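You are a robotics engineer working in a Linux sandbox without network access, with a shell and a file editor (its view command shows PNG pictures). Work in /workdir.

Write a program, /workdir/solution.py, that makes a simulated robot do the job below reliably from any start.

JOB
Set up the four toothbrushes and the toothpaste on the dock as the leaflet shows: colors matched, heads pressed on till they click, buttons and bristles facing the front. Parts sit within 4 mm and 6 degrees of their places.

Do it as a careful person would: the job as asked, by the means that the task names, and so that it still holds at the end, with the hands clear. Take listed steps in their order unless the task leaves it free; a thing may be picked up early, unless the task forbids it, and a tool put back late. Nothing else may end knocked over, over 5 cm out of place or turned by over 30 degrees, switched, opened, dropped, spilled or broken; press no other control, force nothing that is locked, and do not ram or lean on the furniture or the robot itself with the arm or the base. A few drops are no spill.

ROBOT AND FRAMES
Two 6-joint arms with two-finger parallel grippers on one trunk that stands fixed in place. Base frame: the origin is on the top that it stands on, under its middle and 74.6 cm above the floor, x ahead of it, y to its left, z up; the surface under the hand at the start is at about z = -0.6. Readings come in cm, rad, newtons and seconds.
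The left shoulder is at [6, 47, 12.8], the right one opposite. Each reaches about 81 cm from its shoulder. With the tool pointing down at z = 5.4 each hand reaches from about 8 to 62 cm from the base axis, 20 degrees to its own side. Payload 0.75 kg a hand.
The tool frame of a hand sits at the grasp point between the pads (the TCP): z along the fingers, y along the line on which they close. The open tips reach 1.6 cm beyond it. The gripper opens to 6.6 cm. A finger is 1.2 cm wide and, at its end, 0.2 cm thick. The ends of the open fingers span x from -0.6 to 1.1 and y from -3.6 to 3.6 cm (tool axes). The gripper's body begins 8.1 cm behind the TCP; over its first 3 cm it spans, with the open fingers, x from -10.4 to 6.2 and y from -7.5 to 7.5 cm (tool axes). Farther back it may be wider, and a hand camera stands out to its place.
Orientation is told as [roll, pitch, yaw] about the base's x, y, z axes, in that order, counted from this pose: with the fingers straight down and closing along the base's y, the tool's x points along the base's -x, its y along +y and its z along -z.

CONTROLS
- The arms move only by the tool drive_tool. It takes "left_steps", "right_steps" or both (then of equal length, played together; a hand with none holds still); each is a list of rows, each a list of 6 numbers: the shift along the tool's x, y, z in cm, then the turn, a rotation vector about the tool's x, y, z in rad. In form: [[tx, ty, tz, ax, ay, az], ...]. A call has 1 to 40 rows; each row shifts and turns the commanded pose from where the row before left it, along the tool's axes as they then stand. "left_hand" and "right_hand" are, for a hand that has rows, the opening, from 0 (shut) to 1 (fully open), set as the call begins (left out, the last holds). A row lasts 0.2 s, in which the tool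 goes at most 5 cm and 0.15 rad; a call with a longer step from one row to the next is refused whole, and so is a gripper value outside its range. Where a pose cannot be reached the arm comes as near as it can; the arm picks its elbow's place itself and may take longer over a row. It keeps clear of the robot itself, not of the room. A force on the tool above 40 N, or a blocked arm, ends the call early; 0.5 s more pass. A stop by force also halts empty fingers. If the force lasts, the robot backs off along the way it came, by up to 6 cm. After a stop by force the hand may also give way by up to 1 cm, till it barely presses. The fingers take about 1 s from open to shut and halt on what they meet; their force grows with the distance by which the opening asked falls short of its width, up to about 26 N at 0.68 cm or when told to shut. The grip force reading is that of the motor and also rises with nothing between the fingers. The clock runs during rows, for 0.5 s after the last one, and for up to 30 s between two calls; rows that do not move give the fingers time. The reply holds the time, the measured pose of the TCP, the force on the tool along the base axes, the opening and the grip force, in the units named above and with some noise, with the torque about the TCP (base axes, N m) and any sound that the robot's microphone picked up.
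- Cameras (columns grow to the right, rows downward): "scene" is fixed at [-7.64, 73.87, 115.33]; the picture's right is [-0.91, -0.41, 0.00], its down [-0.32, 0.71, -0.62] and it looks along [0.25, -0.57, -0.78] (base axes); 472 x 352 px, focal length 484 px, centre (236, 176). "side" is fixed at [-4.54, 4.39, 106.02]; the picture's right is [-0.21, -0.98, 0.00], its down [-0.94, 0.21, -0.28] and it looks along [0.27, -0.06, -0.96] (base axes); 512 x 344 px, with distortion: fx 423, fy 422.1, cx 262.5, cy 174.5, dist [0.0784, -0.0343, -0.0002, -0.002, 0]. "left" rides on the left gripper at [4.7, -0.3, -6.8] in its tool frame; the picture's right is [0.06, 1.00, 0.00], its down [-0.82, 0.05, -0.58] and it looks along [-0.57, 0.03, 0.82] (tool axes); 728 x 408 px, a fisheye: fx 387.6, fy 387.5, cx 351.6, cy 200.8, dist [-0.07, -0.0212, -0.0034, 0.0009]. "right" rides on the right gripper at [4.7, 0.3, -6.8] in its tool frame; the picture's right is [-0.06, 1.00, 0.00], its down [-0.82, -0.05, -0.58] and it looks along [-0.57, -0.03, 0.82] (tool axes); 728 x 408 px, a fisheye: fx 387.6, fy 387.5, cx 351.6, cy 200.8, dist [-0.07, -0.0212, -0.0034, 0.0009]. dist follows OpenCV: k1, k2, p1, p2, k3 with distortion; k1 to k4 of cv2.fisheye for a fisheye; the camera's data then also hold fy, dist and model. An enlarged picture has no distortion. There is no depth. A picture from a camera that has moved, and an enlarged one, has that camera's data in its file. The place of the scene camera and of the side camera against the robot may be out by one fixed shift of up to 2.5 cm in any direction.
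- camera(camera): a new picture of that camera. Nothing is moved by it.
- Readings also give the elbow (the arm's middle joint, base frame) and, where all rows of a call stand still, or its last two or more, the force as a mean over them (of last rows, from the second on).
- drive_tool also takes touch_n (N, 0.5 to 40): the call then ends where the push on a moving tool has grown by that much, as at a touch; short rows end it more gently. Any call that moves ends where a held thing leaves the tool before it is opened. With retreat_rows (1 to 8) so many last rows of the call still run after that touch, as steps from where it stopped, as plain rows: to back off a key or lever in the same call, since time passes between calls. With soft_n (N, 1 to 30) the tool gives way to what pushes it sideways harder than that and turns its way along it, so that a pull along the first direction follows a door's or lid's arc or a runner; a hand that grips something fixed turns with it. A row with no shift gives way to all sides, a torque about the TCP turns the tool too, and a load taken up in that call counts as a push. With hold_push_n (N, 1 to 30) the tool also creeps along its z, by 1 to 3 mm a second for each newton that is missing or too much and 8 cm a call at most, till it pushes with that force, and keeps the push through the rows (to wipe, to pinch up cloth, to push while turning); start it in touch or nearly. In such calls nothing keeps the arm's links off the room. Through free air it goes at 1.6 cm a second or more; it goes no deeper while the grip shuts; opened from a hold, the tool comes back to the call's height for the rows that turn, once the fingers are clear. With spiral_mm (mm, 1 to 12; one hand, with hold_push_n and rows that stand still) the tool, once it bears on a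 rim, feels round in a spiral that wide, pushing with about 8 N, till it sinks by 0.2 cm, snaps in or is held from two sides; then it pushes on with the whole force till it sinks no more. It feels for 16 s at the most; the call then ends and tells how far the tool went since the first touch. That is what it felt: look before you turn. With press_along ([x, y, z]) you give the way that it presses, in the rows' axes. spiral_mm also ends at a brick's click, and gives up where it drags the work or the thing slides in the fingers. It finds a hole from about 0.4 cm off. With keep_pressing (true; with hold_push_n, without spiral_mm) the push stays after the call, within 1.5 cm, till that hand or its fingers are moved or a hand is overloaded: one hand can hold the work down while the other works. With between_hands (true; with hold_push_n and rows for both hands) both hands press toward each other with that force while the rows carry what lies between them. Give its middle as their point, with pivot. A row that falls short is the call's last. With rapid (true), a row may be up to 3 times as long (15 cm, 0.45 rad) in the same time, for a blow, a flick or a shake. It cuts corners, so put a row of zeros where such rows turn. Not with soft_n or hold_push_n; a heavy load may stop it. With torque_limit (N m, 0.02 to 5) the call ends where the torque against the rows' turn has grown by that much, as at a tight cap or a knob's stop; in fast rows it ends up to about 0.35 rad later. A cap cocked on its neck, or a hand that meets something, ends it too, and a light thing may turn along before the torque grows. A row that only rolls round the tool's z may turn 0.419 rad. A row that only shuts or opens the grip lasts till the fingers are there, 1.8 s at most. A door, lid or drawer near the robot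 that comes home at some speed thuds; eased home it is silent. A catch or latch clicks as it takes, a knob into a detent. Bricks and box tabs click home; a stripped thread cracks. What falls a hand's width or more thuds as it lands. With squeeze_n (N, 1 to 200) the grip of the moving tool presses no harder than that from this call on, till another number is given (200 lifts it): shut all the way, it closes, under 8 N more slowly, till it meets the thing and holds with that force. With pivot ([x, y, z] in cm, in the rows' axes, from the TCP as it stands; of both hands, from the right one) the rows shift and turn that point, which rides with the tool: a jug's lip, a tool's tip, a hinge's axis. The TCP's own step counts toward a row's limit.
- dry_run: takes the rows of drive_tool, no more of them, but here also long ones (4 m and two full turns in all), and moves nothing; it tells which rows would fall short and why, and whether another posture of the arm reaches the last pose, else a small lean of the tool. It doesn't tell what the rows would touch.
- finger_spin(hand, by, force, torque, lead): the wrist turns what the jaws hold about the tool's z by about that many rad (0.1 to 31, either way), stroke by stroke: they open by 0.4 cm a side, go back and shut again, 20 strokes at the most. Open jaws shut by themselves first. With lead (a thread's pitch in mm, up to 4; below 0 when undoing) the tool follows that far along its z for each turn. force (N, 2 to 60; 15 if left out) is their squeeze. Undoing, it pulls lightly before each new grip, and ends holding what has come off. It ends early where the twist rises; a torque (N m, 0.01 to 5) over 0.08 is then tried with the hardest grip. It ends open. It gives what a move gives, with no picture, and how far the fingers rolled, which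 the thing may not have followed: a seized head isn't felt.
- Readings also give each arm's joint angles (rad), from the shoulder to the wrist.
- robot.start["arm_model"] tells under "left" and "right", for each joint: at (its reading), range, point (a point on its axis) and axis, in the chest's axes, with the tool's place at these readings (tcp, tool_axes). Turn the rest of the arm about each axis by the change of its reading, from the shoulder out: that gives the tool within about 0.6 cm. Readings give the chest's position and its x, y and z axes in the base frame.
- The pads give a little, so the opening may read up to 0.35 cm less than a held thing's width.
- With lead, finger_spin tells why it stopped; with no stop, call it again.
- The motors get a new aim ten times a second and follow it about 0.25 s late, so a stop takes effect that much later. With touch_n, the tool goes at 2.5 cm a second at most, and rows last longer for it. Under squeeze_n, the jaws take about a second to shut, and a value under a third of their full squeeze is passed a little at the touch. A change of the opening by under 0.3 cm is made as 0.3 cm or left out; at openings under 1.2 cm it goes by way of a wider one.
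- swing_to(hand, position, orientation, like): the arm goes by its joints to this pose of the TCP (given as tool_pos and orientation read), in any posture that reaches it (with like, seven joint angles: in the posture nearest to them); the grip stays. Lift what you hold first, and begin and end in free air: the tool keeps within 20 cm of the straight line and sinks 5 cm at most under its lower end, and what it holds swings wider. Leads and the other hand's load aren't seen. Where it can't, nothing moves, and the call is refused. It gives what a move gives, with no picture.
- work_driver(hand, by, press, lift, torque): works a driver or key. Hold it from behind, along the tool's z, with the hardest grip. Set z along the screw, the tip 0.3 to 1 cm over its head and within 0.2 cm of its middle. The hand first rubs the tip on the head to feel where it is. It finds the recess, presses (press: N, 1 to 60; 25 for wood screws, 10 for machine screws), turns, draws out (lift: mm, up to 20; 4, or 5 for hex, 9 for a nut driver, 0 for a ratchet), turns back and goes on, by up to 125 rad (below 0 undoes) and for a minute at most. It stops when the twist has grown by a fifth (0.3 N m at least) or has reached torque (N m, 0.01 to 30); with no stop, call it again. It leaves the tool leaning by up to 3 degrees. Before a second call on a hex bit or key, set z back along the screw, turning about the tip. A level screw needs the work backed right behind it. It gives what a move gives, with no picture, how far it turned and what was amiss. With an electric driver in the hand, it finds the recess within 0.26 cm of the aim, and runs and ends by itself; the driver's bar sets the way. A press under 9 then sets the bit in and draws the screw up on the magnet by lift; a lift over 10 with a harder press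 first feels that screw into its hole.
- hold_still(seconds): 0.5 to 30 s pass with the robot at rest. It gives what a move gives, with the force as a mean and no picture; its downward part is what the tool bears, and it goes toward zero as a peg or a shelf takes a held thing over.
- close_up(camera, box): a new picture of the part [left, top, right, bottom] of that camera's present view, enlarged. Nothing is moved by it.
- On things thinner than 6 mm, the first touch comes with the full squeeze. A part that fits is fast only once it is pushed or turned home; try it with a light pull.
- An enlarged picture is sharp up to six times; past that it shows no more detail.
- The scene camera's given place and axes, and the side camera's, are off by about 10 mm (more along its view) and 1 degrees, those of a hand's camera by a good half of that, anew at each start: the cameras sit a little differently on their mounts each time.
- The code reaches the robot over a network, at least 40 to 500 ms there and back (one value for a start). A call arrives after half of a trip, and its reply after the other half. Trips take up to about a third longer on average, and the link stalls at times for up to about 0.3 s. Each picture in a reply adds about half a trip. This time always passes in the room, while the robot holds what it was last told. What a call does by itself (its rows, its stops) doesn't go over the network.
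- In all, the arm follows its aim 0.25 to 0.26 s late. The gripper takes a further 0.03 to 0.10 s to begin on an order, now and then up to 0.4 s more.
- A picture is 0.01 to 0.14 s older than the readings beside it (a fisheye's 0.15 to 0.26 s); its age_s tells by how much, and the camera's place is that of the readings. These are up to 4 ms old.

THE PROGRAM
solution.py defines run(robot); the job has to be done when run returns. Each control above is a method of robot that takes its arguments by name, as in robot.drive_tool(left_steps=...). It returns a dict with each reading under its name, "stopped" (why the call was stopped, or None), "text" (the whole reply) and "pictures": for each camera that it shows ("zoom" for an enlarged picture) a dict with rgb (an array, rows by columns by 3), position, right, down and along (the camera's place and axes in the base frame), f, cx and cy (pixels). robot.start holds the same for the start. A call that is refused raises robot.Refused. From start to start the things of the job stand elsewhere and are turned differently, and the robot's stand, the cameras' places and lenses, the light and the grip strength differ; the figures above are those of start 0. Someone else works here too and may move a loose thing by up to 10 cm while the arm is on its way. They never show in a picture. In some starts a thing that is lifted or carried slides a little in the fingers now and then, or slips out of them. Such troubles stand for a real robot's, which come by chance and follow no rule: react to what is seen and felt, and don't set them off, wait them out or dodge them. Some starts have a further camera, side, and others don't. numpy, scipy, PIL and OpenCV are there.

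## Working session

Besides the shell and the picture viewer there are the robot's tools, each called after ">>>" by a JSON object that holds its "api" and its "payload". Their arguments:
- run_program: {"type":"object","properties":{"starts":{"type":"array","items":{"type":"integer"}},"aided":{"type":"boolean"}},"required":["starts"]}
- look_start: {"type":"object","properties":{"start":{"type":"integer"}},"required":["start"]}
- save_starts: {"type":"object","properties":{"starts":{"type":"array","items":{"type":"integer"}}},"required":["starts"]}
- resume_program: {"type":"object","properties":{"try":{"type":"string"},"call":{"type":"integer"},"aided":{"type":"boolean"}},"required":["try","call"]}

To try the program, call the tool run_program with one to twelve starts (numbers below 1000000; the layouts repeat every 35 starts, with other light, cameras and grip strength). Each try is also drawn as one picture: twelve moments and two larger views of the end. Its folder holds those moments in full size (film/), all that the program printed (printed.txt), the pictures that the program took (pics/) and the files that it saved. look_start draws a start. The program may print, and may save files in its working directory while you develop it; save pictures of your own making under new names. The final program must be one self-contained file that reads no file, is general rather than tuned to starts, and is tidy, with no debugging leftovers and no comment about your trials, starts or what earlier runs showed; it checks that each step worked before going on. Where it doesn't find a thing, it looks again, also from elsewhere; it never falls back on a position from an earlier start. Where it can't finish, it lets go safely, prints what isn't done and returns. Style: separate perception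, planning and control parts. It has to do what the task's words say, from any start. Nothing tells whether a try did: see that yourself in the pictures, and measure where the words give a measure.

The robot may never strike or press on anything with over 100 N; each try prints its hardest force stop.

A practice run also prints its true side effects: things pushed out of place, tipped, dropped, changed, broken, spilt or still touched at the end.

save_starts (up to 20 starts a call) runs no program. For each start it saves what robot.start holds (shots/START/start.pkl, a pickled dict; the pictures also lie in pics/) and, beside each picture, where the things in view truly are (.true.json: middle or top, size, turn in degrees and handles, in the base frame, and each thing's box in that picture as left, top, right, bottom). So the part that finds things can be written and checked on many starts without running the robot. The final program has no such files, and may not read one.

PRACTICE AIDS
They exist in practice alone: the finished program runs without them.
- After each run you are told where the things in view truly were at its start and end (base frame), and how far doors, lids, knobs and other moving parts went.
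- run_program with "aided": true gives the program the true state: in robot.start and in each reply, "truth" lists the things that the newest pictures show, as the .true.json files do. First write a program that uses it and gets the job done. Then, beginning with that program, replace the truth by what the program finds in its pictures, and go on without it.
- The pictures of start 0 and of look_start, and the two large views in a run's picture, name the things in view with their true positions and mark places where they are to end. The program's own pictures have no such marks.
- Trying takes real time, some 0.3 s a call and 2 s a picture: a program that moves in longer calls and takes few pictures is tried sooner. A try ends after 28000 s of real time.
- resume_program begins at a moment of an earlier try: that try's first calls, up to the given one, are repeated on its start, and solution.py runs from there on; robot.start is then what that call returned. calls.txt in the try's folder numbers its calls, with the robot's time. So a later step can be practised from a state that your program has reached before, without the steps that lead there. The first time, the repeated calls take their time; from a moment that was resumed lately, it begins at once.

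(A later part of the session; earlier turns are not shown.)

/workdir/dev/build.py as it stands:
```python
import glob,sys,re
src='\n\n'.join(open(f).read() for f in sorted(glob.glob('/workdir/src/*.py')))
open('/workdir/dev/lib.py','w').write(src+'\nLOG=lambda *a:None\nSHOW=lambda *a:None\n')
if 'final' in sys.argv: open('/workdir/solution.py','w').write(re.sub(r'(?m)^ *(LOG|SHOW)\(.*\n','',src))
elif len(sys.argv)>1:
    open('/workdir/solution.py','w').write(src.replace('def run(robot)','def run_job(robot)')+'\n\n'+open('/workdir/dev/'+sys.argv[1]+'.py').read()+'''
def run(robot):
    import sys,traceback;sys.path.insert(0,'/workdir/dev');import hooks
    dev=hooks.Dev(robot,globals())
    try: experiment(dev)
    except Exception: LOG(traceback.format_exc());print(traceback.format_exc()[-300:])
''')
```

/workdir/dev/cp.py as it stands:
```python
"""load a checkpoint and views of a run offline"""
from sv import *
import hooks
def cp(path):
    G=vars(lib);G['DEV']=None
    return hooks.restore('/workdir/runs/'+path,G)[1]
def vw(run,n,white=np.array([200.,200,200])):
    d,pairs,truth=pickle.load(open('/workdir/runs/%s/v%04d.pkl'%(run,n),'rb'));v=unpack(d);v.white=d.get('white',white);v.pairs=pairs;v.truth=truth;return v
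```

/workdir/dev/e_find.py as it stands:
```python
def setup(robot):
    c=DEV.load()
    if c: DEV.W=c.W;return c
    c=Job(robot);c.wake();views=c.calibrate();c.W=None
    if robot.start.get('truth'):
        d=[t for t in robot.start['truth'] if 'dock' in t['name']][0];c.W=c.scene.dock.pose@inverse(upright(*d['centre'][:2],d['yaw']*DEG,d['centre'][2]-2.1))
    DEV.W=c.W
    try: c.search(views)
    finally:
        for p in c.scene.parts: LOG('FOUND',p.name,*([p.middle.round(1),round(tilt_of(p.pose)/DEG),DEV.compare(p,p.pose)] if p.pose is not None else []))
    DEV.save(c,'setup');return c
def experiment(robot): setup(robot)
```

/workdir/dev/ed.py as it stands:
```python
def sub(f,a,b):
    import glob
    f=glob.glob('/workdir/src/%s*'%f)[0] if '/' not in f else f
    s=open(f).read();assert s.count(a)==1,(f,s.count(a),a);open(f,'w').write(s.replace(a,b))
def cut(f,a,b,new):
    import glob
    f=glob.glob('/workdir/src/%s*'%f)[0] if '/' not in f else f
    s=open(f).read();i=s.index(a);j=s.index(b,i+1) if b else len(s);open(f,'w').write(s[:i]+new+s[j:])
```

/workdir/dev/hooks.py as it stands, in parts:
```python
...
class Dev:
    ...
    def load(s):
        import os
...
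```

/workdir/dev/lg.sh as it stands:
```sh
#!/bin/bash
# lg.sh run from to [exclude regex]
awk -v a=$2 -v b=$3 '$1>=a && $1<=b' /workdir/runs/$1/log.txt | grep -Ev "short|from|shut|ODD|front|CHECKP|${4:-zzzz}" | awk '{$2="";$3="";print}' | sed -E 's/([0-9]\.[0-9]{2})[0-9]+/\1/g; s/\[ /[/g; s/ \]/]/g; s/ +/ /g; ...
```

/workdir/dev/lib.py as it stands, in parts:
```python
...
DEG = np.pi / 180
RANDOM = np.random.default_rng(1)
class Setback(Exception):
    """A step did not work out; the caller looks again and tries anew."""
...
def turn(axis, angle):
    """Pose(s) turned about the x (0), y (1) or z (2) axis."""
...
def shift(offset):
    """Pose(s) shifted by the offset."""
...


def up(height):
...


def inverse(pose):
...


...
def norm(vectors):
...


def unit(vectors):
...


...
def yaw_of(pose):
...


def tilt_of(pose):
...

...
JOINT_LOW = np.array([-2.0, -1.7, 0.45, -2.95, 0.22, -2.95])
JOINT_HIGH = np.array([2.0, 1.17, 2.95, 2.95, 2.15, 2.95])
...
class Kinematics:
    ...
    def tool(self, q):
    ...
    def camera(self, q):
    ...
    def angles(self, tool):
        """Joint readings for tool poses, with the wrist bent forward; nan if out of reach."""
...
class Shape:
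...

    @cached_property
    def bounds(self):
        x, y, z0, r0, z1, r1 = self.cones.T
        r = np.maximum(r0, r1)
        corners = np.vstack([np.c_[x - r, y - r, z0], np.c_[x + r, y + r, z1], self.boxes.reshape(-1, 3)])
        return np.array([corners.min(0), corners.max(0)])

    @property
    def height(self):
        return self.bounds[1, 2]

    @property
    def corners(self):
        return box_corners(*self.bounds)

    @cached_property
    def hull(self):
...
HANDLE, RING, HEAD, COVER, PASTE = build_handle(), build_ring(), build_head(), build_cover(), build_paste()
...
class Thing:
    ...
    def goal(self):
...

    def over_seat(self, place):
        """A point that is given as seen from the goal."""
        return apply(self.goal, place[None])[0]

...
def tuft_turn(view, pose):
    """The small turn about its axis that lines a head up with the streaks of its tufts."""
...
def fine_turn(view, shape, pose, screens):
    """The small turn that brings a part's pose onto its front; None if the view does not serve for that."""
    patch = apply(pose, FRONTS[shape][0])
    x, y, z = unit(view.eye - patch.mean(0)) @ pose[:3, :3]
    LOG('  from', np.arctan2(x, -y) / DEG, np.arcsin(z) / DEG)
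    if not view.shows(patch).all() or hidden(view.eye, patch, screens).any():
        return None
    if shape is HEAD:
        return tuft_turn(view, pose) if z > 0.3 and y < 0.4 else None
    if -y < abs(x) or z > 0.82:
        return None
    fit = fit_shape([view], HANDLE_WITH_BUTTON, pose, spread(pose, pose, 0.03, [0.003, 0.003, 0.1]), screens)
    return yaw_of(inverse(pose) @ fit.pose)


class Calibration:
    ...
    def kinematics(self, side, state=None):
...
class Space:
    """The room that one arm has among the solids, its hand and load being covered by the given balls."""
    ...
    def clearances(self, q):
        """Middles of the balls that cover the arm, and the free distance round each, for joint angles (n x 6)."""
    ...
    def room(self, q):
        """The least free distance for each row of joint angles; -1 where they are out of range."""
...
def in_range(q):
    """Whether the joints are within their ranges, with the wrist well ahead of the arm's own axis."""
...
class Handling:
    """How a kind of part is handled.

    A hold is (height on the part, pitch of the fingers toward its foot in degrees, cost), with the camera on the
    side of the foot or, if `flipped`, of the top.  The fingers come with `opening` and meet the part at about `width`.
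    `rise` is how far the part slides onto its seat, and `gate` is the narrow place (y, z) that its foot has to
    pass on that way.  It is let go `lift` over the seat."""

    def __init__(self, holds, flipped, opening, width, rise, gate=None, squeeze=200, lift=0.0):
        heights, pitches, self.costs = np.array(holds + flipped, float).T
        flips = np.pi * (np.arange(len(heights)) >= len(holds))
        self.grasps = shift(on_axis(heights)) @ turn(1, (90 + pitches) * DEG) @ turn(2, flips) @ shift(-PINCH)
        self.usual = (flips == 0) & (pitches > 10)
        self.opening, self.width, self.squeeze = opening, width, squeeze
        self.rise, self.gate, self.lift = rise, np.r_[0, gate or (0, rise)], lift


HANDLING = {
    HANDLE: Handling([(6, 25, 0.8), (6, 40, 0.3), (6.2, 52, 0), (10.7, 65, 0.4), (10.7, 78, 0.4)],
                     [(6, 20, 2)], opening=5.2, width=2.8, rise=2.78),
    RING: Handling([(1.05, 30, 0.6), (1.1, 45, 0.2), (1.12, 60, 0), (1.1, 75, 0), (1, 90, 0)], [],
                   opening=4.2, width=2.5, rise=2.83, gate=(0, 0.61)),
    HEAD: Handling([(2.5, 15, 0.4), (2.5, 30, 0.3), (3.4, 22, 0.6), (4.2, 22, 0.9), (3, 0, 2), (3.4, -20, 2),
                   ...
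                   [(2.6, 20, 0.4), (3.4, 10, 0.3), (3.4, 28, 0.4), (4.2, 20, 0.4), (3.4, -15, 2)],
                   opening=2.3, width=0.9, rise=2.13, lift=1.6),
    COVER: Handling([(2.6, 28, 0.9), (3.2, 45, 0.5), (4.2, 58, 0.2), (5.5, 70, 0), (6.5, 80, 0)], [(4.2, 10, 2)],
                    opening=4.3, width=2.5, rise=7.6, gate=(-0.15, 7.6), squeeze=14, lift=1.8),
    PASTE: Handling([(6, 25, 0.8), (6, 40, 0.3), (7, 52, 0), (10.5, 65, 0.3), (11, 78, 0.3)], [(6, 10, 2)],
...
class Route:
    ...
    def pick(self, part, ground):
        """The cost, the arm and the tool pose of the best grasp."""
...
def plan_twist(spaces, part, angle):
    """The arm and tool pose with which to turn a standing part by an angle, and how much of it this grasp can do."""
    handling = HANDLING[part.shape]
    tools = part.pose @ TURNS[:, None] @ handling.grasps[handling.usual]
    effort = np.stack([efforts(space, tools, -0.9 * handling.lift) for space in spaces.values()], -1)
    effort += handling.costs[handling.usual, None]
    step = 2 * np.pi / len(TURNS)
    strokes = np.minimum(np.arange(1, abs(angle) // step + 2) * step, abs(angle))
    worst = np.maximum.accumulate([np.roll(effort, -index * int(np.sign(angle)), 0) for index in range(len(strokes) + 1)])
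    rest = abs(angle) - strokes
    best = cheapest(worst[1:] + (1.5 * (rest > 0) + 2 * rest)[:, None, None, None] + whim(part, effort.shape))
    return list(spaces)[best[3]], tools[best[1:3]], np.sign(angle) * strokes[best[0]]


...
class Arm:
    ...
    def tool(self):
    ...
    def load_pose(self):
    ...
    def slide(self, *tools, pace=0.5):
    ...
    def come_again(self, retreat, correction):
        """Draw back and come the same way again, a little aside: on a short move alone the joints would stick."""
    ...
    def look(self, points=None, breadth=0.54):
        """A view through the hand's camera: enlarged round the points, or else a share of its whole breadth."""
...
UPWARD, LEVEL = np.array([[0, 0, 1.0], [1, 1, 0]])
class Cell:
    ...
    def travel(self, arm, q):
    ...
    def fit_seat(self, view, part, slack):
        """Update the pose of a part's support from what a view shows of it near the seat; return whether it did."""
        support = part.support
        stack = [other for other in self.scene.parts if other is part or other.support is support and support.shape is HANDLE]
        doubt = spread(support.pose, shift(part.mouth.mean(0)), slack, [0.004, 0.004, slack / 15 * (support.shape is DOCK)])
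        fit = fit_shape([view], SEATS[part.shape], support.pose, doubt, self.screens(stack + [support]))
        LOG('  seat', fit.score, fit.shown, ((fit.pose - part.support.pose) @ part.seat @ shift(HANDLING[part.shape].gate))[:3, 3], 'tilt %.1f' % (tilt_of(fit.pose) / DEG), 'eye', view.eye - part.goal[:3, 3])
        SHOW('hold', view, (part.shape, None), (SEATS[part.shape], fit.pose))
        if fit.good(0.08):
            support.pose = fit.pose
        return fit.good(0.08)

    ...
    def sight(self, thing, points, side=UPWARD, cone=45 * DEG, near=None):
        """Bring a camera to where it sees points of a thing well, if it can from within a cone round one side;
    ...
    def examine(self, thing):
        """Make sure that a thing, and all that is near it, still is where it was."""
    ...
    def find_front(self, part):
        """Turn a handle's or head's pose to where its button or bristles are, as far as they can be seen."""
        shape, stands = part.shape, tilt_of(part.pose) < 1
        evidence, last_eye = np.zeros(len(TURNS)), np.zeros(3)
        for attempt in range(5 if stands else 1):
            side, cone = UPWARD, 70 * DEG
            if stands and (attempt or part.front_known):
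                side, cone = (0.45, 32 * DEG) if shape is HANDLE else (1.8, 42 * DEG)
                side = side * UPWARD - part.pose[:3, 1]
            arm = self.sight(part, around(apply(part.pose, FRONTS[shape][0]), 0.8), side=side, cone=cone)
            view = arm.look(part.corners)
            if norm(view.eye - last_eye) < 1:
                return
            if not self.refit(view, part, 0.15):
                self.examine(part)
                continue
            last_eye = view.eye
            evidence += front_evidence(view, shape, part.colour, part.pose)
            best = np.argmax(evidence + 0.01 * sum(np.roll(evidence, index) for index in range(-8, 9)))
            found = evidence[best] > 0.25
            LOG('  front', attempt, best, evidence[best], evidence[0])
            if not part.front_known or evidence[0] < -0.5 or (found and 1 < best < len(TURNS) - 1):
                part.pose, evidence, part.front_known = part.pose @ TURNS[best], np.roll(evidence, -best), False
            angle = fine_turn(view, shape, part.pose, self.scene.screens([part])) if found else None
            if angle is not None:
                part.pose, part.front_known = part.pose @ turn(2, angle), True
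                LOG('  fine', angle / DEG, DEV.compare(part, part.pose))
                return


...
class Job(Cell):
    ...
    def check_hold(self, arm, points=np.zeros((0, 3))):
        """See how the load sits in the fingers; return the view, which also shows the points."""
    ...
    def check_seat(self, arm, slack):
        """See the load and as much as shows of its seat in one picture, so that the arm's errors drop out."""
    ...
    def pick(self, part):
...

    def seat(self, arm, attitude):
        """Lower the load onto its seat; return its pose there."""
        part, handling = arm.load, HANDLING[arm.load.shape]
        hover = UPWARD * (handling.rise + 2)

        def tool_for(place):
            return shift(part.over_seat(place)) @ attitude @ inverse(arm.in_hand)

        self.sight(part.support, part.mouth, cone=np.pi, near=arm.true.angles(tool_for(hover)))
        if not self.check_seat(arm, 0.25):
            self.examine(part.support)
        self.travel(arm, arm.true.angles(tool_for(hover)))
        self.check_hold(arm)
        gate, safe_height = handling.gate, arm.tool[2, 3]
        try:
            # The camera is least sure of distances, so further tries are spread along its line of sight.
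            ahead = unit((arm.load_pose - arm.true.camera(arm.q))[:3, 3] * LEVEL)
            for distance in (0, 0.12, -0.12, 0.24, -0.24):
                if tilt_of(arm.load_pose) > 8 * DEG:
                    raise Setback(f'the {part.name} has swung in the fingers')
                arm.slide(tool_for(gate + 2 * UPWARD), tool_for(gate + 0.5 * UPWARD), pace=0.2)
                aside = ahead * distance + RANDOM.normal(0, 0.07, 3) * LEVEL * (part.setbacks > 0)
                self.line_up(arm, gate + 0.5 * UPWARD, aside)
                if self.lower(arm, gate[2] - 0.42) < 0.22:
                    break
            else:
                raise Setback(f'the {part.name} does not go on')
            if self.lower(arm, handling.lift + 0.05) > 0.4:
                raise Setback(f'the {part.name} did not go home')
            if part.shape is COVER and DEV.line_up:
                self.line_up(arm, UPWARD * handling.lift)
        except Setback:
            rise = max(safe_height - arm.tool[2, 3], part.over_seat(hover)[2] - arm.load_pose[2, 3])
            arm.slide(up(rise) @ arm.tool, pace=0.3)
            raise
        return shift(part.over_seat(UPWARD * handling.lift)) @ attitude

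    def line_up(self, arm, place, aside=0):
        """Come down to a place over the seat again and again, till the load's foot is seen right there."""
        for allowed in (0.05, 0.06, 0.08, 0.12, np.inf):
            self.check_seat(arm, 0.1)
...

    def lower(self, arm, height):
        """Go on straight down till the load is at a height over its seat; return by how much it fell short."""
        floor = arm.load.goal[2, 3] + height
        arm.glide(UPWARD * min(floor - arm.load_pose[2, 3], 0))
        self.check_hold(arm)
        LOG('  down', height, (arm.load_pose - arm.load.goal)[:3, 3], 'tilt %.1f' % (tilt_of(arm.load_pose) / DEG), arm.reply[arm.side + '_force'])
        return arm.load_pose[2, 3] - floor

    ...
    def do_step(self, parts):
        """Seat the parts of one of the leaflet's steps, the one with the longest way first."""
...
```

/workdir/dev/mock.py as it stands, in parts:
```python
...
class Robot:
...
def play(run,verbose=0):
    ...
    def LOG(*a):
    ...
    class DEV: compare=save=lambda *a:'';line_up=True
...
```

View /workdir/view/m.png

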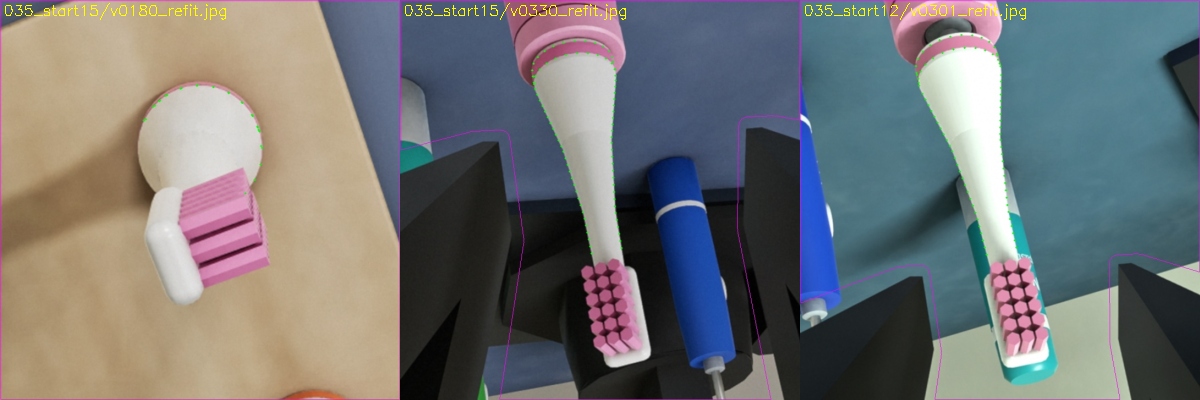

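```bash
cd /workdir && cat > /tmp/e3.py <<'E'
from ed import sub,cut
sub('38','''        return tuft_turn(view, pose) if z > 0.3 and y < 0.4 else None''','''        angle = tuft_turn(view, pose)
        return angle if z > 0.4 and -0.78 < y < 0.4 and abs(angle) < 16 * DEG else None''')
sub('80','(1.8, 42 * DEG)','(2.4, 30 * DEG)')
sub('55','gate=(-0.15, 7.6), squeeze=14, lift=1.8','halts=[2.7, 1.1], squeeze=14')
sub('55','rise=2.13, lift=1.6','rise=2.13, halts=[1.6]')
sub('55','gate=(0, 0.61)','gate=0.61')
cut('55','    `rise` is how far','        heights, pitches','''    `rise` is how far the part slides onto its seat, and `gate` is the height of the narrowest place on that way.
    Past the gate it is brought to the heights `halts`, and let go at the last."""

    def __init__(self, holds, flipped, opening, width, rise, gate=None, halts=(0,), squeeze=200):
''')
sub('55','self.rise, self.gate, self.lift = rise, np.r_[0, gate or (0, rise)], lift','self.rise, self.gate, self.halts = rise, gate or rise, halts')
sub('55','-0.9 * handling.lift','-0.9 * handling.halts[-1]')
sub('80','shift(HANDLING[part.shape].gate)','up(HANDLING[part.shape].gate)')
cut('15','    def over_seat','    @property\n    def mouth','''    def over_seat(self, height):
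        return (self.goal @ up(height))[:3, 3]

''')
cut('90','    def seat(','    def lower','''    def seat(self, arm, attitude):
        """Lower the load onto its seat; return its pose there."""
        part, handling = arm.load, HANDLING[arm.load.shape]
        hover, gate = handling.rise + 2, handling.gate

        def tool_for(height):
            return shift(part.over_seat(height)) @ attitude @ inverse(arm.in_hand)

        self.sight(part.support, part.mouth, cone=np.pi, near=arm.true.angles(tool_for(hover)))
        if not self.check_seat(arm, 0.25):
            self.examine(part.support)
        self.travel(arm, arm.true.angles(tool_for(hover)))
        self.check_hold(arm)
        safe_height = arm.tool[2, 3]
        try:
            # The camera is least sure of distances, so further tries are spread along its line of sight.
            ahead = unit((arm.load_pose - arm.true.camera(arm.q))[:3, 3] * LEVEL)
            for distance in (0, 0.12, -0.12, 0.24, -0.24):
                if tilt_of(arm.load_pose) > 8 * DEG:
                    raise Setback(f'the {part.name} has swung in the fingers')
                arm.slide(tool_for(gate + 2), tool_for(gate + 0.5), pace=0.2)
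                self.line_up(arm, gate + 0.5, ahead * distance + RANDOM.normal(0, 0.07, 3) * LEVEL * (part.setbacks > 0))
                if self.lower(arm, gate - 0.42) < 0.22:
                    break
            else:
                raise Setback(f'the {part.name} does not go on')
            for height in handling.halts:
                if self.lower(arm, height + 0.05) > 0.4:
                    raise Setback(f'the {part.name} did not go home')
                if part.shape is COVER:
                    self.line_up(arm, height)
        except Setback:
            rise = max(safe_height - arm.tool[2, 3], part.over_seat(hover)[2] - arm.load_pose[2, 3])
            arm.slide(up(rise) @ arm.tool, pace=0.3)
            raise
        return shift(part.over_seat(handling.halts[-1])) @ attitude

    def line_up(self, arm, height, aside=0):
        """Come down to a height over the seat again and again, till the load's foot is seen right there."""
        for allowed in (0.05, 0.06, 0.08, 0.12, np.inf):
            self.check_seat(arm, 0.1)
            miss = arm.load.over_seat(height) + aside - arm.load_pose[:3, 3]
            LOG('  over', miss, aside)
            if norm(miss) > 1:
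                raise Setback(f'the {arm.load.name} has slid in the fingers')
            if norm(miss * [1, 1, 0.12]) < allowed:
                return
            arm.come_again(2.6 * UPWARD, miss)

''')
E
PYTHONPATH=dev python3 /tmp/e3.py && cat > dev/e_hook.py <<'E'
exec(open('/workdir/dev/e_cover.py').read())
def experiment(robot):
    c=setup(robot);S=c.scene.steps
    for i in range(3): c.do_step(S[i][1:2])
    cover=min(S[3],key=lambda p:norm(p.middle-[25,-20,0]));cover.support=S[0][1]
    c.do_step([cover]);arm,route=c.pick(cover);att=turn(2,yaw_of(arm.load_pose))
    def state():
        arm.look();return [(t['name'][-6:],t['centre'],t['tilt']) for t in DEV.truth if t['centre'][2]>7.7 and 'ring' not in t['name']]
    for size in (0.3,0.5):
      for a in range(0,360,45):
        off=cover.goal[:3,:3]@turn(2,a*DEG)[:3,0]*size
        arm.slide(*[shift(cover.over_seat(h)+off*.7)@att@inverse(arm.in_hand) for h in (9.6,7.2)],pace=0.2)
        arm.slide(shift(cover.over_seat(1.15)+off)@att@inverse(arm.in_hand),pace=0.3);s=state()
        arm.slide(up(2.3)@arm.tool,pace=.3);t=state();LOG('HOOK',size,a,s,'->',t)
        if t[0][1][2]>s[0][1][2]+.3: LOG('HOOKED');return
        arm.slide(up(6.2)@arm.tool,pace=.3);t=state();LOG('TOP',t);c.check_hold(arm)
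        if t[0][1][2]>s[0][1][2]+.3: LOG('HOOKED');return
E
python3 dev/build.py e_hook && python3 dev/mock.py '035_start1*'
```

```text
Trying anew: no clear path
Trying anew: no clear path
Trying anew: no clear path
Trying anew: no clear path
Trying anew: no clear path
Trying anew: no clear path
Trying anew: no clear path
Trying anew: no clear path
Trying anew: no clear path
Trying anew: no clear path
Trying anew: no clear path
Trying anew: no clear path
Trying anew: no clear path
Trying anew: no clear path
Trying anew: no clear path
STUCK limitTraceback (most recent call last):
  File "/workdir/dev/mock.py", line 52, in <module>
    for run in sorted(glob.glob('/workdir/runs/%s'%sys.argv[1])): play(run[14:],int(sys.argv[2]) if len(sys.argv)>2 else 0)
                                                                  ~~~~^^^^^^^^^^^^^^^^^^^^^^^^^^^^^^^^^^^^^^^^^^^^^^^^^^^^^
  File "/workdir/dev/mock.py", line 48, in play
    j.withdraw()
    ~~~~~~~~~~^^
  File "/workdir/dev/lib.py", line 2167, in withdraw
    self.put(self.holder, self.route(self.holder.load), aside=True)
    ~~~~~~~~^^^^^^^^^^^^^^^^^^^^^^^^^^^^^^^^^^^^^^^^^^^^^^^^^^^^^^^
  File "/workdir/dev/lib.py", line 1976, in put
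    LOG('PUT', arm.load.name, at_goal, yaw_of(inverse(arm.load.goal) @ target) / DEG, 'hold', (inverse(arm.in_hand) @ shift(PINCH))[2, 3], 'flipped' * int(arm.in_hand[0, 2] > 0), np.arcsin(-arm.in_hand[2, 2]) / DEG, arm.true.angles(target @ inverse(arm.in_hand)))
    ~~~^^^^^^^^^^^^^^^^^^^^^^^^^^^^^^^^^^^^^^^^^^^^^^^^^^^^^^^^^^^^^^^^^^^^^^^^^^^^^^^^^^^^^^^^^^^^^^^^^^^^^^^^^^^^^^^^^^^^^^^^^^^^^^^^^^^^^^^^^^^^^^^^^^^^^^^^^^^^^^^^^^^^^^^^^^^^^^^^^^^^^^^^^^^^^^^^^^^^^^^^^^^^^^^^^^^^^^^^^^^^^^^^^^^^^^^^^^^^^^^^^^^^^^^^^^^^^^^^
  File "/workdir/dev/mock.py", line 36, in LOG
    if count['SETBACK']>14: raise Stuck('limit')
                            ^^^^^^^^^^^^^^^^^^^^
lib.Stuck: limit
```

>>> {"api": "run_program", "payload": {"starts": [31,15], "aided": true}}

```text
start 31: the program ran to its end; ended at 692 s after 399 calls; force stops 0; side effects: tb cover2 is still touched; picture: runs/036_start31/film.png
truly, at the start (base frame, cm): charging dock middle [34.0, 15.8, 1.7], turned -78.0 degrees; toothbrush handle middle [18.0, 27.0, 7.1], turned -81.0 degrees; marker ring middle [37.7, -21.5, 1.3], turned -64.0 degrees; head cover middle [48.8, -4.7, 3.8], turned -126.0 degrees; toothbrush handle middle [25.3, 35.7, 7.1], turned -104.0 degrees; marker ring middle [32.9, -11.6, 1.3], turned -64.0 degrees; head cover middle [43.7, 8.5, 3.8], turned -82.0 degrees; toothbrush handle middle [30.7, 46.6, 7.1], turned -108.0 degrees; marker ring middle [40.1, -26.4, 1.3], turned -64.0 degrees; head cover middle [26.1, 1.2, 3.8], turned 55.0 degrees; toothbrush handle middle [41.0, 27.9, 7.1], turned -88.0 degrees; marker ring middle [35.3, -16.5, 1.3], turned -64.0 degrees; head cover middle [50.4, 1.7, 3.8], turned -88.0 degrees; toothpaste dispenser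 middle [9.8, 13.8, 6.7], turned -117.0 degrees; brush head middle [27.7, -12.7, 1.0], turned 113.0 degrees; brush head middle [35.2, -28.8, 4.2], turned -64.0 degrees
truly, at the end (base frame, cm): charging dock middle [34.0, 15.8, 1.7], turned -78.0 degrees; toothbrush handle middle [18.0, 27.0, 7.1], turned -81.0 degrees; marker ring middle [37.7, -21.5, 1.3], turned -64.0 degrees; head cover middle [48.8, -4.7, 3.8], turned -126.0 degrees; toothbrush handle middle [32.7, 22.1, 8.5], turned -80.0 degrees; marker ring middle [32.7, 22.1, 13.5], turned -16.0 degrees; head cover middle [43.7, 8.5, 3.8], turned -82.0 degrees; toothbrush handle middle [30.7, 46.6, 7.1], turned -108.0 degrees; marker ring middle [40.2, -26.4, 1.3], turned -64.0 degrees; head cover middle [32.1, 21.5, 29.0], turned 76.0 degrees; toothbrush handle middle [41.0, 27.9, 7.1], turned -88.0 degrees; marker ring middle [35.3, -16.5, 1.3], turned -64.0 degrees; head cover middle [50.4, 1.7, 3.8], turned -88.0 degrees; toothpaste dispenser middle [9.8, 13.8, 6.7], turned -117.0 degrees; brush head middle [27.7, -12.7, 1.0], turned 114.0 degrees; brush head middle [32.7, 22.1, 17.7], turned -81.0 degrees

start 15: the program ran to its end; ended at 356 s after 198 calls; force stops 1, the hardest at 52 N; side effects: tb orange head is still touched; picture: runs/036_start15/film.png
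truly, at the start (base frame, cm): charging dock middle [25.3, 7.0, 1.3], turned 28.0 degrees; toothbrush handle middle [7.1, 33.5, 6.7], turned -100.0 degrees; marker ring middle [34.9, -23.7, 0.9], turned -79.0 degrees; head cover middle [14.6, -17.8, 3.4], turned -3.0 degrees; toothbrush handle middle [11.8, 26.1, 6.7], turned -49.0 degrees; marker ring middle [32.8, -12.9, 0.9], turned -79.0 degrees; head cover middle [11.0, -23.6, 3.4], turned -78.0 degrees; toothbrush handle middle [19.9, 47.7, 6.7], turned -111.0 degrees; marker ring middle [36.0, -29.1, 0.9], turned -79.0 degrees; head cover middle [48.2, -24.1, 3.4], turned 69.0 degrees; toothbrush handle middle [30.7, 29.0, 6.7], turned -45.0 degrees; marker ring middle [33.9, -18.3, 0.9], turned -79.0 degrees; head cover middle [36.6, -37.3, 3.4], turned 135.0 degrees; toothpaste dispenser middle [23.3, 25.3, 6.3], turned 42.0 degrees; brush head middle [28.5, -19.3, 3.8], turned -79.0 degrees; brush head middle [30.6, -30.1, 3.8], turned -79.0 degrees
truly, at the end (base frame, cm): charging dock middle [25.3, 7.0, 1.3], turned 28.0 degrees; toothbrush handle middle [7.1, 33.5, 6.7], turned -100.0 degrees; marker ring middle [36.7, -23.6, 0.9], turned -75.0 degrees; head cover middle [14.6, -17.8, 3.4], turned -3.0 degrees; toothbrush handle middle [19.5, 4.0, 8.1], turned 29.0 degrees; marker ring middle [19.5, 4.0, 13.1], turned 91.0 degrees; head cover middle [11.0, -23.6, 3.4], turned -78.0 degrees; toothbrush handle middle [19.9, 47.7, 6.7], turned -111.0 degrees; marker ring middle [38.1, -28.9, 0.9], turned -75.0 degrees; head cover middle [48.2, -24.1, 3.4], turned 69.0 degrees; toothbrush handle middle [30.7, 29.0, 6.7], turned -45.0 degrees; marker ring middle [35.2, -18.3, 0.9], turned -75.0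 degrees; head cover middle [36.6, -37.3, 3.4], turned 135.0 degrees; toothpaste dispenser middle [23.3, 25.3, 6.3], turned 42.0 degrees; brush head middle [30.0, -19.7, 3.8], turned -75.0 degrees; brush head middle [32.9, -30.3, 3.8], turned -74.0 degrees
Trying anew: the fingers missed the pink head
Trying anew: the pink head is not where it was
Trying anew: something near the pink head has moved
Trying anew: the right arm was stopped: stopped in row 13 (right hand): the force on the tool passed its limit at 52 N (the readings are from after the stop); the commanded pose is now the measured one
Trying anew: no clear path
Trying anew: no clear path
Trying anew: no clear path
Trying anew: no clear path
Trying anew: no clear path
Trying anew: no clear path
Trying anew: no clear path
Trying anew: no clear path
Trying anew: no clear path
Trying anew: no clear path
Trying anew: no clear path
Trying anew: no clear path
Trying anew: no clear path
Trying anew: no clear path
Trying anew: no clear path
Trying anew: no clear path
Trying anew: no clear path
Trying anew: no clear path
Trying anew: no clear path
Trying anew: no clear path
Trying anew: no clear path
Trying anew: no clear path
Trying anew: no clear path
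Trying anew: no clear path
Trying anew: no clear path
Trying anew: no clear path
Trying anew: no clear path
Trying anew: no clear path
Trying anew: no clear path
Trying anew: no clear path
Trying anew: no clear path
Trying anew: no clear path
Trying anew: no clear path
Trying anew: no clear path
~~~~~~~^^^^^
  File "solution.py", line 2189, in experiment
    for i in range(3): c.do_step(S[i][1:2])
                       ~~~~~~~~~^^^^^^^^^^^
  File "solution.py", line 2126, in do_step
    raise Stuck(f'the {part.name} could not be seated')
<run_path>.Stuck: the pink head could not be seated
```

```bash
cd /workdir && dev/lg.sh 036_start15 166 199 "no clear" | cut -c1-150; grep -E "HOOK" runs/036_start31/log.txt | sed -E "s/\('(handle|h head| cover)', //g; s/[],[()]//g" | cut -c1-5,24-150
```

```text
166 refit pink head .77 1.0 [.00 -.01 .06] tilt .7 | T [-.08 -.01 -.1] tilt 0 dyaw -79.4
166 fine .5 | T [-.08 -.01 -.1] tilt 0 dyaw .1
166 PICK pink head .27 right 1 pitch 59.61 [30.37 -30.35 5.05] [.91 .08 2.24 -.53 1.03 2.18]
169 refit pink head .85 1.0 [-.00 -.03 -.04] tilt .2 | T [-.08 .08 -.05] tilt 0 dyaw .1
171 at [-.07 -.04 .07 -.00 -.00 -.01]
174 SETBACK the fingers missed the pink head
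177 refit blue ring .32 1.0 [.76 .10 .00] tilt 1.6 | T [.71 -.22 -.02] tilt 0
177 refit green ring .16 .98 [.18 -.13 -.02] tilt 1.0 | T [1.81 .11 -.06] tilt 0
177 refit clear cover .60 .96 [.10 -.34 .01] tilt .8 | T [-.26 .41 .18] tilt 0
177 refit wood tray .30 .42 [.58 -.33 .03] tilt .1
178 refit pink head .11 1.0 [.39 .02 -.04] tilt .9 | T [1.79 -.35 -.] tilt 0 dyaw 5.1
178 SETBACK the pink head is not where it was
181 guess ring False .79 .79 1.0 green [37.78 -29.40 1.44]
182 guess head False .75 .76 1.0 pink [32.58 -30.89 .76]
184 refit blue ring .13 1.0 [-.32 .27 .00] tilt .6 | T [1.8 -.38 -.02] tilt 0
184 refit green ring .78 1.0 [-.01 -.04 -.05] tilt .6 | T [-. .06 -.04] tilt 0
184 refit clear cover .57 .16 [-.20 .24 -.02] tilt .0 | T [. .14 .2] tilt 0
184 refit wood tray .17 .47 [.60 -.61 -.15] tilt .0
185 refit pink head .82 1.0 [-.02 .04 .05] tilt .4 | T [-.01 .04 -.02] tilt 0 dyaw -74.4
186 refit pink head .82 1.0 [.00 .01 .03] tilt .3 | T [-.02 .02 -.05] tilt 0 dyaw -74.4
186 fine 5.75 | T [-.02 .02 -.05] tilt 0 dyaw -.1
186 SETBACK something near the pink head has moved
189 guess ring False .81 .85 1.0 blue [36.33 -24.10 1.44]
191 refit blue ring .83 1.0 [.03 -.11 -.19] tilt .2 | T [-.07 .14 .1] tilt 0
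191 refit green ring .84 1.0 [.03 -.12 -.08] tilt .2 | T [-.04 .19 .04] tilt 0
191 refit clear cover .64 .65 [-.21 .16 .07] tilt 1.3 | T [.02 .32 .11] tilt 0
191 refit wood tray .25 .61 [-.14 -.51 .12] tilt .1
192 refit pink head .79 1.0 [-.02 -.01 -.01] tilt .1 | T [.01 .01 -.03] tilt 0 dyaw -.1
192 PICK pink head .25 right 1 pitch 60.04 [32.48 -30.79 4.99] [.84 .08 2.24 -.57 .95 2.08]
195 refit pink head .85 1.0 [.08 -.01 .00] tilt .3 | T [-.09 .03 -.04] tilt 0 dyaw -.1
198 Traceback (most recent call last):
 276 0.3 0 32.7 22.2 8.5 0 32.6 21.9 19.3 1 32.8 22.2 17.7 0 -> 32.7 22.2 8.5 0 32.5 21.9 21.5 1 32.8 22.2 17.7 0
 284 0.3 45 32.8 22.2 8.5 0 32.9 21.9 19.3 0 32.9 22.1 17.7 1 -> 32.8 22.1 8.5 1 32.9 21.8 21.5 0 32.9 22.1 17.7 1
 292 0.3 90 32.8 22.1 8.5 1 32.8 22.2 19.2 1 32.9 22.1 17.7 1 -> 32.8 22.1 8.5 1 32.9 22.2 21.5 1 32.9 22.1 17.7 1
 300 0.3 135 32.8 22.2 8.5 0 32.8 22.4 19.2 0 32.8 22.2 17.7 0 -> 32.8 22.2 8.5 0 32.8 22.4 21.4 1 32.8 22.2 17.7 0
 308 0.3 180 32.7 22.2 8.5 0 32.5 22.4 19.1 1 32.8 22.2 17.7 0 -> 32.7 22.2 8.5 0 32.5 22.4 21.4 1 32.8 22.2 17.7 0
 316 0.3 225 32.7 22.2 8.5 0 32.4 22.2 19.2 0 32.8 22.2 17.7 0 -> 32.7 22.2 8.5 0 32.4 22.3 21.5 1 32.8 22.2 17.7 0
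 324 0.3 270 32.9 22.1 8.5 1 32.6 21.8 20.3 1 33.0 22.0 17.7 1 -> 32.7 22.1 8.5 0 32.5 21.7 22.6 1 32.7 22.1 17.7 1
 332 0.3 315 32.9 22.1 8.5 2 32.8 21.7 20.3 1 33.1 21.9 17.7 1 -> 32.8 22.1 8.5 1 32.7 21.6 22.7 1 32.9 22.0 17.7 1
 340 0.5 0 32.9 21.9 8.5 2 32.9 21.6 20.4 4 33.1 21.7 17.7 2 -> 32.7 22.0 8.5 1 32.8 21.5 22.6 4 32.7 21.9 17.7 1
 348 0.5 45 32.9 22.0 8.5 2 33.1 21.7 20.4 6 33.2 21.8 17.7 3 -> 32.8 22.1 8.5 0 33.0 21.8 22.5 6 32.8 22.1 17.7 1
 356 0.5 90 32.7 22.2 8.5 0 32.8 22.1 19.1 1 32.7 22.2 17.7 0 -> 32.7 22.2 8.5 0 32.9 22.1 21.4 1 32.7 22.2 17.7 0
 364 0.5 135 32.9 22.2 8.5 2 33.1 22.3 20.4 6 33.3 22.2 17.7 3 -> 32.8 22.2 8.5 0 33.2 22.2 22.7 6 32.9 22.2 17.7 1
 372 0.5 180 32.6 22.2 8.5 1 32.3 22.7 19.3 4 32.5 22.3 17.7 1 -> 32.7 22.2 8.5 1 32.3 22.6 21.7 4 32.6 22.2 17.7 0
 380 0.5 225 32.7 22.2 8.5 0 32.4 22.2 20.4 10 32.6 22.1 17.7 2 -> 32.8 22.2 8.5 0 32.4 22.2 22.6 10 32.8 22.2 17.7 0
 388 0.5 270 32.7 22.0 8.5 1 32.1 21.8 20.4 12 32.4 21.8 17.7 2 -> 32.7 22.0 8.5 1 32.0 21.7 22.7 12 32.7 21.9 17.7 1
 396 0.5 315 32.7 21.9 8.5 2 32.2 21.5 20.4 10 32.5 21.6 17.7 2 -> 32.8 22.0 8.5 1 32.1 21.5 22.7 10 32.7 21.8 17.7 1
```

```bash
cd /workdir && sed -n 534,538p runs/035_start31/calls.txt | cut -c1-900; ls runs/035_start31/ | grep -v "^v0\|^cp"; ls runs/035_start31/film;  awk '$1>=168 && $1<=174 || $1>=194' runs/036_start15/log.txt | grep -E "short|shut|ODD" | cut -c1-260
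```

```text
534 967.4 s close_up
535 971.0 s drive_tool
536 973.8 s drive_tool
537 974.1 s close_up
538 981.0 s drive_tool
calls.txt
film
film.png
log.txt
pics
printed.txt
solution.py
00_0s.png
01_43s.png
02_87s.png
03_132s.png
04_185s.png
05_259s.png
06_361s.png
07_501s.png
08_692s.png
09_809s.png
10_951s.png
11_1109s.png
 168  316.3    39     short right 1 [ 2  2  0 -3 -1  4] [ 1  1  1 -1 -1  1] [ 0.01  0.04 -0.04]
 170  318.7    40     short right 0.4 [-11   3   0  -2  -4  10] [-1  1  1 -1 -1 -1] [ 0.22 -0.21 -0.1 ]
 172  323.3    40   shut 0.0 24.5
 174  326.5    40     short right 0.5 [-1  0 -2  3 -1 -6] [ 1 -1 -1  1  1  1] [-0.    0.08  0.01]
 194  349.9    43     short right 1 [  8  10   1  14  -3 -10] [ 1 -1  1 -1 -1 -1] [-0.4   0.21 -0.45]
 196  352.3    43     short right 0.4 [-24  30   3   9 -16 -10] [-1  1  1 -1 -1 -1] [ 0.14 -0.58 -1.09]
 197  355.4    43 ODD drive_tool ['stops so far: 1, the hardest at 52 N', 'stopped in row 13 (right hand): the force on the tool passed its limit at 52 N (the readings are from after the stop); the commanded pose is now the measured one']
 198  356.3    43 ODD swing_to ['stops so far: 1, the hardest at 52 N']
```

```bash
cd /workdir && grep FOUND runs/036_start15/log.txt | grep -E "head|ring" | cut -c19-110; grep FOUND runs/035_start15/log.txt | grep -E "head" | cut -c19-110; python3 dev/mont.py view/m.png 3 0.55 runs/036_start15/v0169*.jpg runs/036_start15/v0191*.jpg runs/036_start15/v0195*.jpg
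```

```text
FOUND blue ring [ 34.8 -24.    1.8] 1 | T [-0.09 -0.06 -0.11] tilt 0
FOUND pink ring [ 32.7 -13.2   1.8] 0 | T [-0.05 -0.09 -0.07] tilt 0
FOUND green ring [ 35.8 -29.4   1.8] 1 | T [-0.01 -0.11 -0.09] tilt 0
FOUND orange ring [ 33.8 -18.6   1.8] 1 | T [-0.02 -0.07 -0.1 ] tilt 0
FOUND blue head [ 28.  -19.1   4.2] 0 | T [ 0.31 -0.48  0.42] tilt 0 dyaw -79.4
FOUND pink head [ 30.2 -30.2   4.3] 0 | T [ 0.19 -0.2   0.32] tilt 0 dyaw -79.4
FOUND green head [ 22.9 -16.    0.7] 93 
FOUND orange head [ 40.2 -23.    4.5] 0 
FOUND blue head [ 28.4 -19.7   4.7] 0 | T [-0.03  0.12 -0.07] tilt 0 dyaw -79.2
FOUND pink head [ 30.2 -30.3   4.4] 0 | T [ 0.19 -0.04  0.23] tilt 0 dyaw -79.2
FOUND green head [ 23.1 -15.8   0.6] 92 
FOUND orange head [ 29.5 -25.1   4.8] 0 
```

View /workdir/view/m.png

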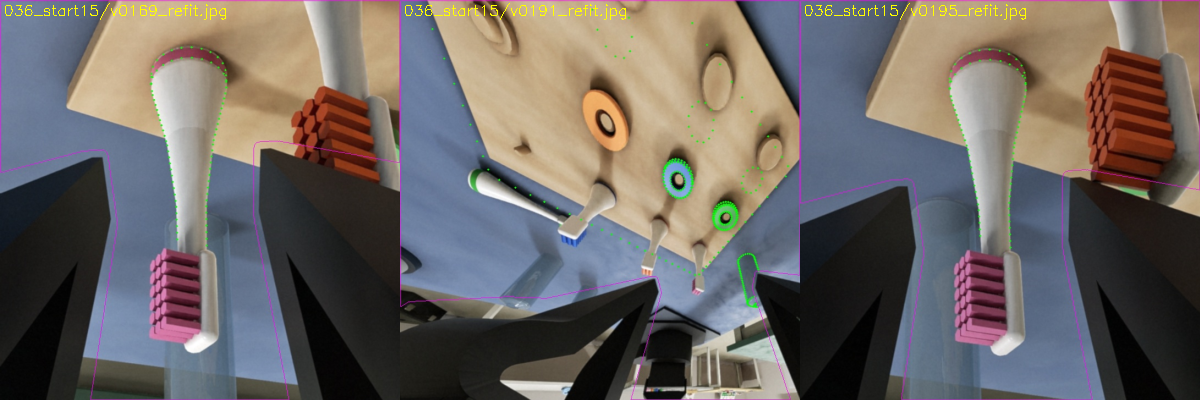

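```bash
cd /workdir && grep -n "guess head" runs/036_start15/log.txt | cut -c1-100; n=$(grep "guess head.*orange" runs/036_start15/log.txt | awk '{printf "runs/036_start15/v%04d*.jpg ",$1}'); python3 dev/mont.py view/m.png 3 0.5 $n; cat runs/03[3-6]*/log.txt | awk '$4=="guess" && $10!="None" {print $5,$6,$8}' | sort | awk '{k=$1" "$2; a[k]=a[k]" "int($3*100)} END{for(k in a) print k":"a[k]}'
```

```text
51:  50  114.1    14   guess head False 0.676 0.493 1.0 None [ 39.183 -17.516   0.945]
52:  51  114.1    14   guess head False 0.545 0.349 1.0 None [ 38.088 -11.707   0.016]
53:  52  114.1    14   guess head False 0.849 0.757 1.0 orange [ 40.198 -22.963   0.679]
54:  53  114.1    15   guess head True 0.946 0.942 0.77 green [ 22.347 -12.192   0.865]
58:  58  120.7    17   guess head False 0.825 0.854 1.0 blue [ 28.015 -19.141   0.383]
59:  59  120.7    18   guess head False 0.841 0.75 1.0 pink [ 30.169 -30.223   0.476]
223: 182  333.4    41   guess head False 0.755 0.768 1.0 pink [ 32.589 -30.899   0.762]
handle False: 79 80 82 83 83 83 83 84 84 85 85 85 85 85 85 86 86 86 86 86 86 86 86 87 87 87 87 87 87 87 87 87 87 87 87 88 88 88 88 88 88 88 88 88 88 88 88 88 89 89 89 89 89 89 89 91
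toothpaste False: 78 80 80 83 84 85 85 86 87 87 87 89 89 89
ring False: 57 63 64 68 69 69 70 70 70 70 71 72 72 72 73 73 73 73 73 74 74 74 74 74 74 75 76 76 76 76 77 77 78 78 79 79 79 81 81 82 82 82 82 82 82 83 83 84 84 84 84 85 85 86 86 87 87 88 88 89 89 89 90 90
handle True: 80
head False: 55 57 66 72 73 75 75 76 77 77 78 79 79 79 80 81 82 82 82 82 82 84 84 84 85 85 85 86 87 87 88 88 88 88 88 88
cover False: 61 62 62 63 63 63 63 65 65 65 66 66 66 66 66 66 66 67 67 67 68 68 69 69 69 69 70 70 70 71 71 71 71 72 73 73 73 74 74 74 75 75 75 75 75 76 76 76 76 79 79 79 79 79 81 82 82 83 85 86 88
cover True: 70 80
head True: 78 81 81 82 83 84 85 85 86 86 87 87 88 89 89 90 91 91 91 92 92 92 93 93 93 94 94
```

View /workdir/view/m.png

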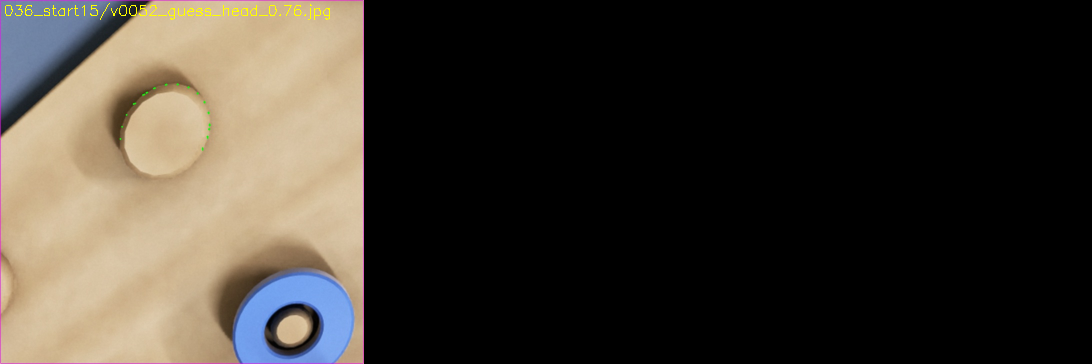

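```bash
cd /workdir && sed -i "s/if count\['SETBACK'\]>14: raise Stuck('limit')/if count['SETBACK']==15 and a[0]=='SETBACK': raise Stuck('limit')/" dev/mock.py && python3 dev/mock.py '035_start1*' 1 | grep -B3 -A1 -m1 "no clear" | cut -c1-200; grep FOUND runs/035_start12/log.txt | cut -c25-75; cat src/35_search.py | sed -n 1,30p
```

```text
295 PUT orange ring True 10.0 hold 1.12  60.0 [ 0.975  0.37   1.431  0.484  1.099 -1.128]
313 PICK blue head 7.38 right 5 pitch 57.83 [ 16.423 -20.818   2.43 ] [ 0.889 -0.089  2.646  1.143  0.459  1.307]
329 PUT blue head True 100.0 hold 2.49  29.86 [ 1.164  0.544  1.332  1.128  0.941 -1.518]
Trying anew: no clear path
329 PUT blue head True 100.0 hold 2.49  29.86 [ 1.164  0.544  1.332  1.128  0.941 -1.518]
blue handle [33.6 23.4  7.4] 0 | T [-0.3  -0.15  0.
pink handle [28.6 32.9  7.3] 0 | T [-0.31 -0.27  0.
green handle [43.8 27.4  7.5] 0 | T [-0.16  0.06 -0
orange handle [41.7 18.1  7.4] 0 | T [-0.27 -0.11  
blue ring [ 19.7 -29.3   1.9] 1 | T [ 0.19  0.06 -0
pink ring [ 22.2 -18.5   1.9] 0 | T [ 0.05  0.02 -0
green ring [ 18.4 -34.6   1.8] 1 | T [ 0.22 -0.05  
orange ring [ 20.9 -23.9   1.9] 1 | T [ 0.06 -0.02 
blue head [ 17.  -21.3   1.7] 92 | T [ 0.09  0.04 -
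pink head [ 13.2 -33.4   4.8] 0 | T [ 0.   -0.02 -0
green head [ 16.8 -17.3   4.7] 0 
orange head [ 16.  -26.6   1.5] 93 
clear cover [ 47.5 -28.7   4. ] 1 | T [-0.11  0.09 
clear cover [ 22.  -11.5   3.9] 1 | T [ 0.14 -0.32 
clear cover [ 34.3 -26.3   4.3] 0 | T [ 0.03  0.06 
clear cover [  5.1 -21.    4.4] 0 | T [ 0.07 -0.15 
teal toothpaste [30.4 40.5  7.2] 0 | T [-0.3  -0.04
def standing(count=1):
    """Upright stances, evenly turned."""
    return turn(2, np.arange(count) * 2 * np.pi / count)


TURNS = standing(36)


def lying(shape, count, tilt=np.pi / 2):
    """Stances of a slender thing on its side, with its middle over the origin."""
    foot = shape.radius(0) * np.sin(tilt)
    return standing(count) @ shift([-shape.height / 2 * np.sin(tilt), 0, foot]) @ turn(1, tilt)


def stances_of(shape):
    """The ways a thing may rest: lists of stances, each with how far it may be shifted and turned from them."""
    if shape in (DOCK, TRAY):
        return [(standing(72)[:36], [0.6, 0.6, 0.1], [0.003, 0.003, 0.04])]
    if shape is LEAFLET:
        return [(standing(120)[65:115] @ LEAFLET_LEAN, [0.8, 0.8, 0.1], [0.02, 0.02, 0.03])]
    if shape is RING:
        return [(np.array([up(0), up(0.6)]), 0.25, [0.05, 0.05, 0.001])]
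    erect = (standing(), [0.3, 0.3, 0.15], [0.01, 0.01, 0.001])
    if shape is HEAD:
        flat = lying(HEAD, 36, 94 * DEG)
        return [erect, (np.vstack([flat, up(0.6) @ flat]), 0.35, 0.12)]
    return [erect, (lying(shape, 48), [0.4, 0.4, 0.3], 0.07)]


def peaks(scores, stances, places, count, least):
```

```bash
cd /workdir && cat > /tmp/t.py <<'E'
import sys; sys.path.insert(0,'/workdir/dev')
from mock import *
orig=lib.Space.path
def path(s,a,b):
    try: return orig(s,a,b)
    except Setback:
        m,f=s.clearances(np.array([a,b]));print('start',a,'goal',b,f.min(1),f.argmin(1),len(s.balls),in_range(a),in_range(b),traceback.extract_stack()[-3].name)
        for q in (a,b):
            T=s.kinematics.tool(q)
            print(T[:3,3],[round(float(s.room(s.kinematics.angles(up(h)@T)[None])[0]),2) for h in range(0,22,2)])
            print([s.kinematics.angles(up(h)@T).round(2) for h in (2,6)])
        print(JOINT_LOW,JOINT_HIGH)
        raise SystemExit
lib.Space.path=path
play('035_start12')
E
python3 /tmp/t.py
```

```text
start [ 0.889 -0.224  2.604  0.87   0.553  1.617] goal [ 1.128  0.666  1.043  0.953  1.063 -1.321] [-0.167  1.717] [51 11] 59 True True sight
[ 16.431 -20.821   5.93 ] [-0.17, -0.7, -0.14, 1.83, 3.0, 3.0, 3.0, 3.0, 3.0, 3.0, 3.0]
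[array([ 0.89, -0.29,  2.57,  0.76,  0.62,  1.75]), array([ 0.89, -0.39,  2.5 ,  0.62,  0.76,  1.93])]
[18.663 14.699 18.343] [1.72, 3.0, 3.0, 3.0, 3.0, 3.0, 3.0, -1.0, -1.0, -1.0, -1.0]
[array([ 1.13,  0.66,  0.99,  0.93,  1.1 , -1.27]), array([ 1.13,  0.65,  0.86,  0.88,  1.18, -1.15])]
[-2.   -1.7   0.45 -2.95  0.22 -2.95] [2.   1.17 2.95 2.95 2.15 2.95]
```

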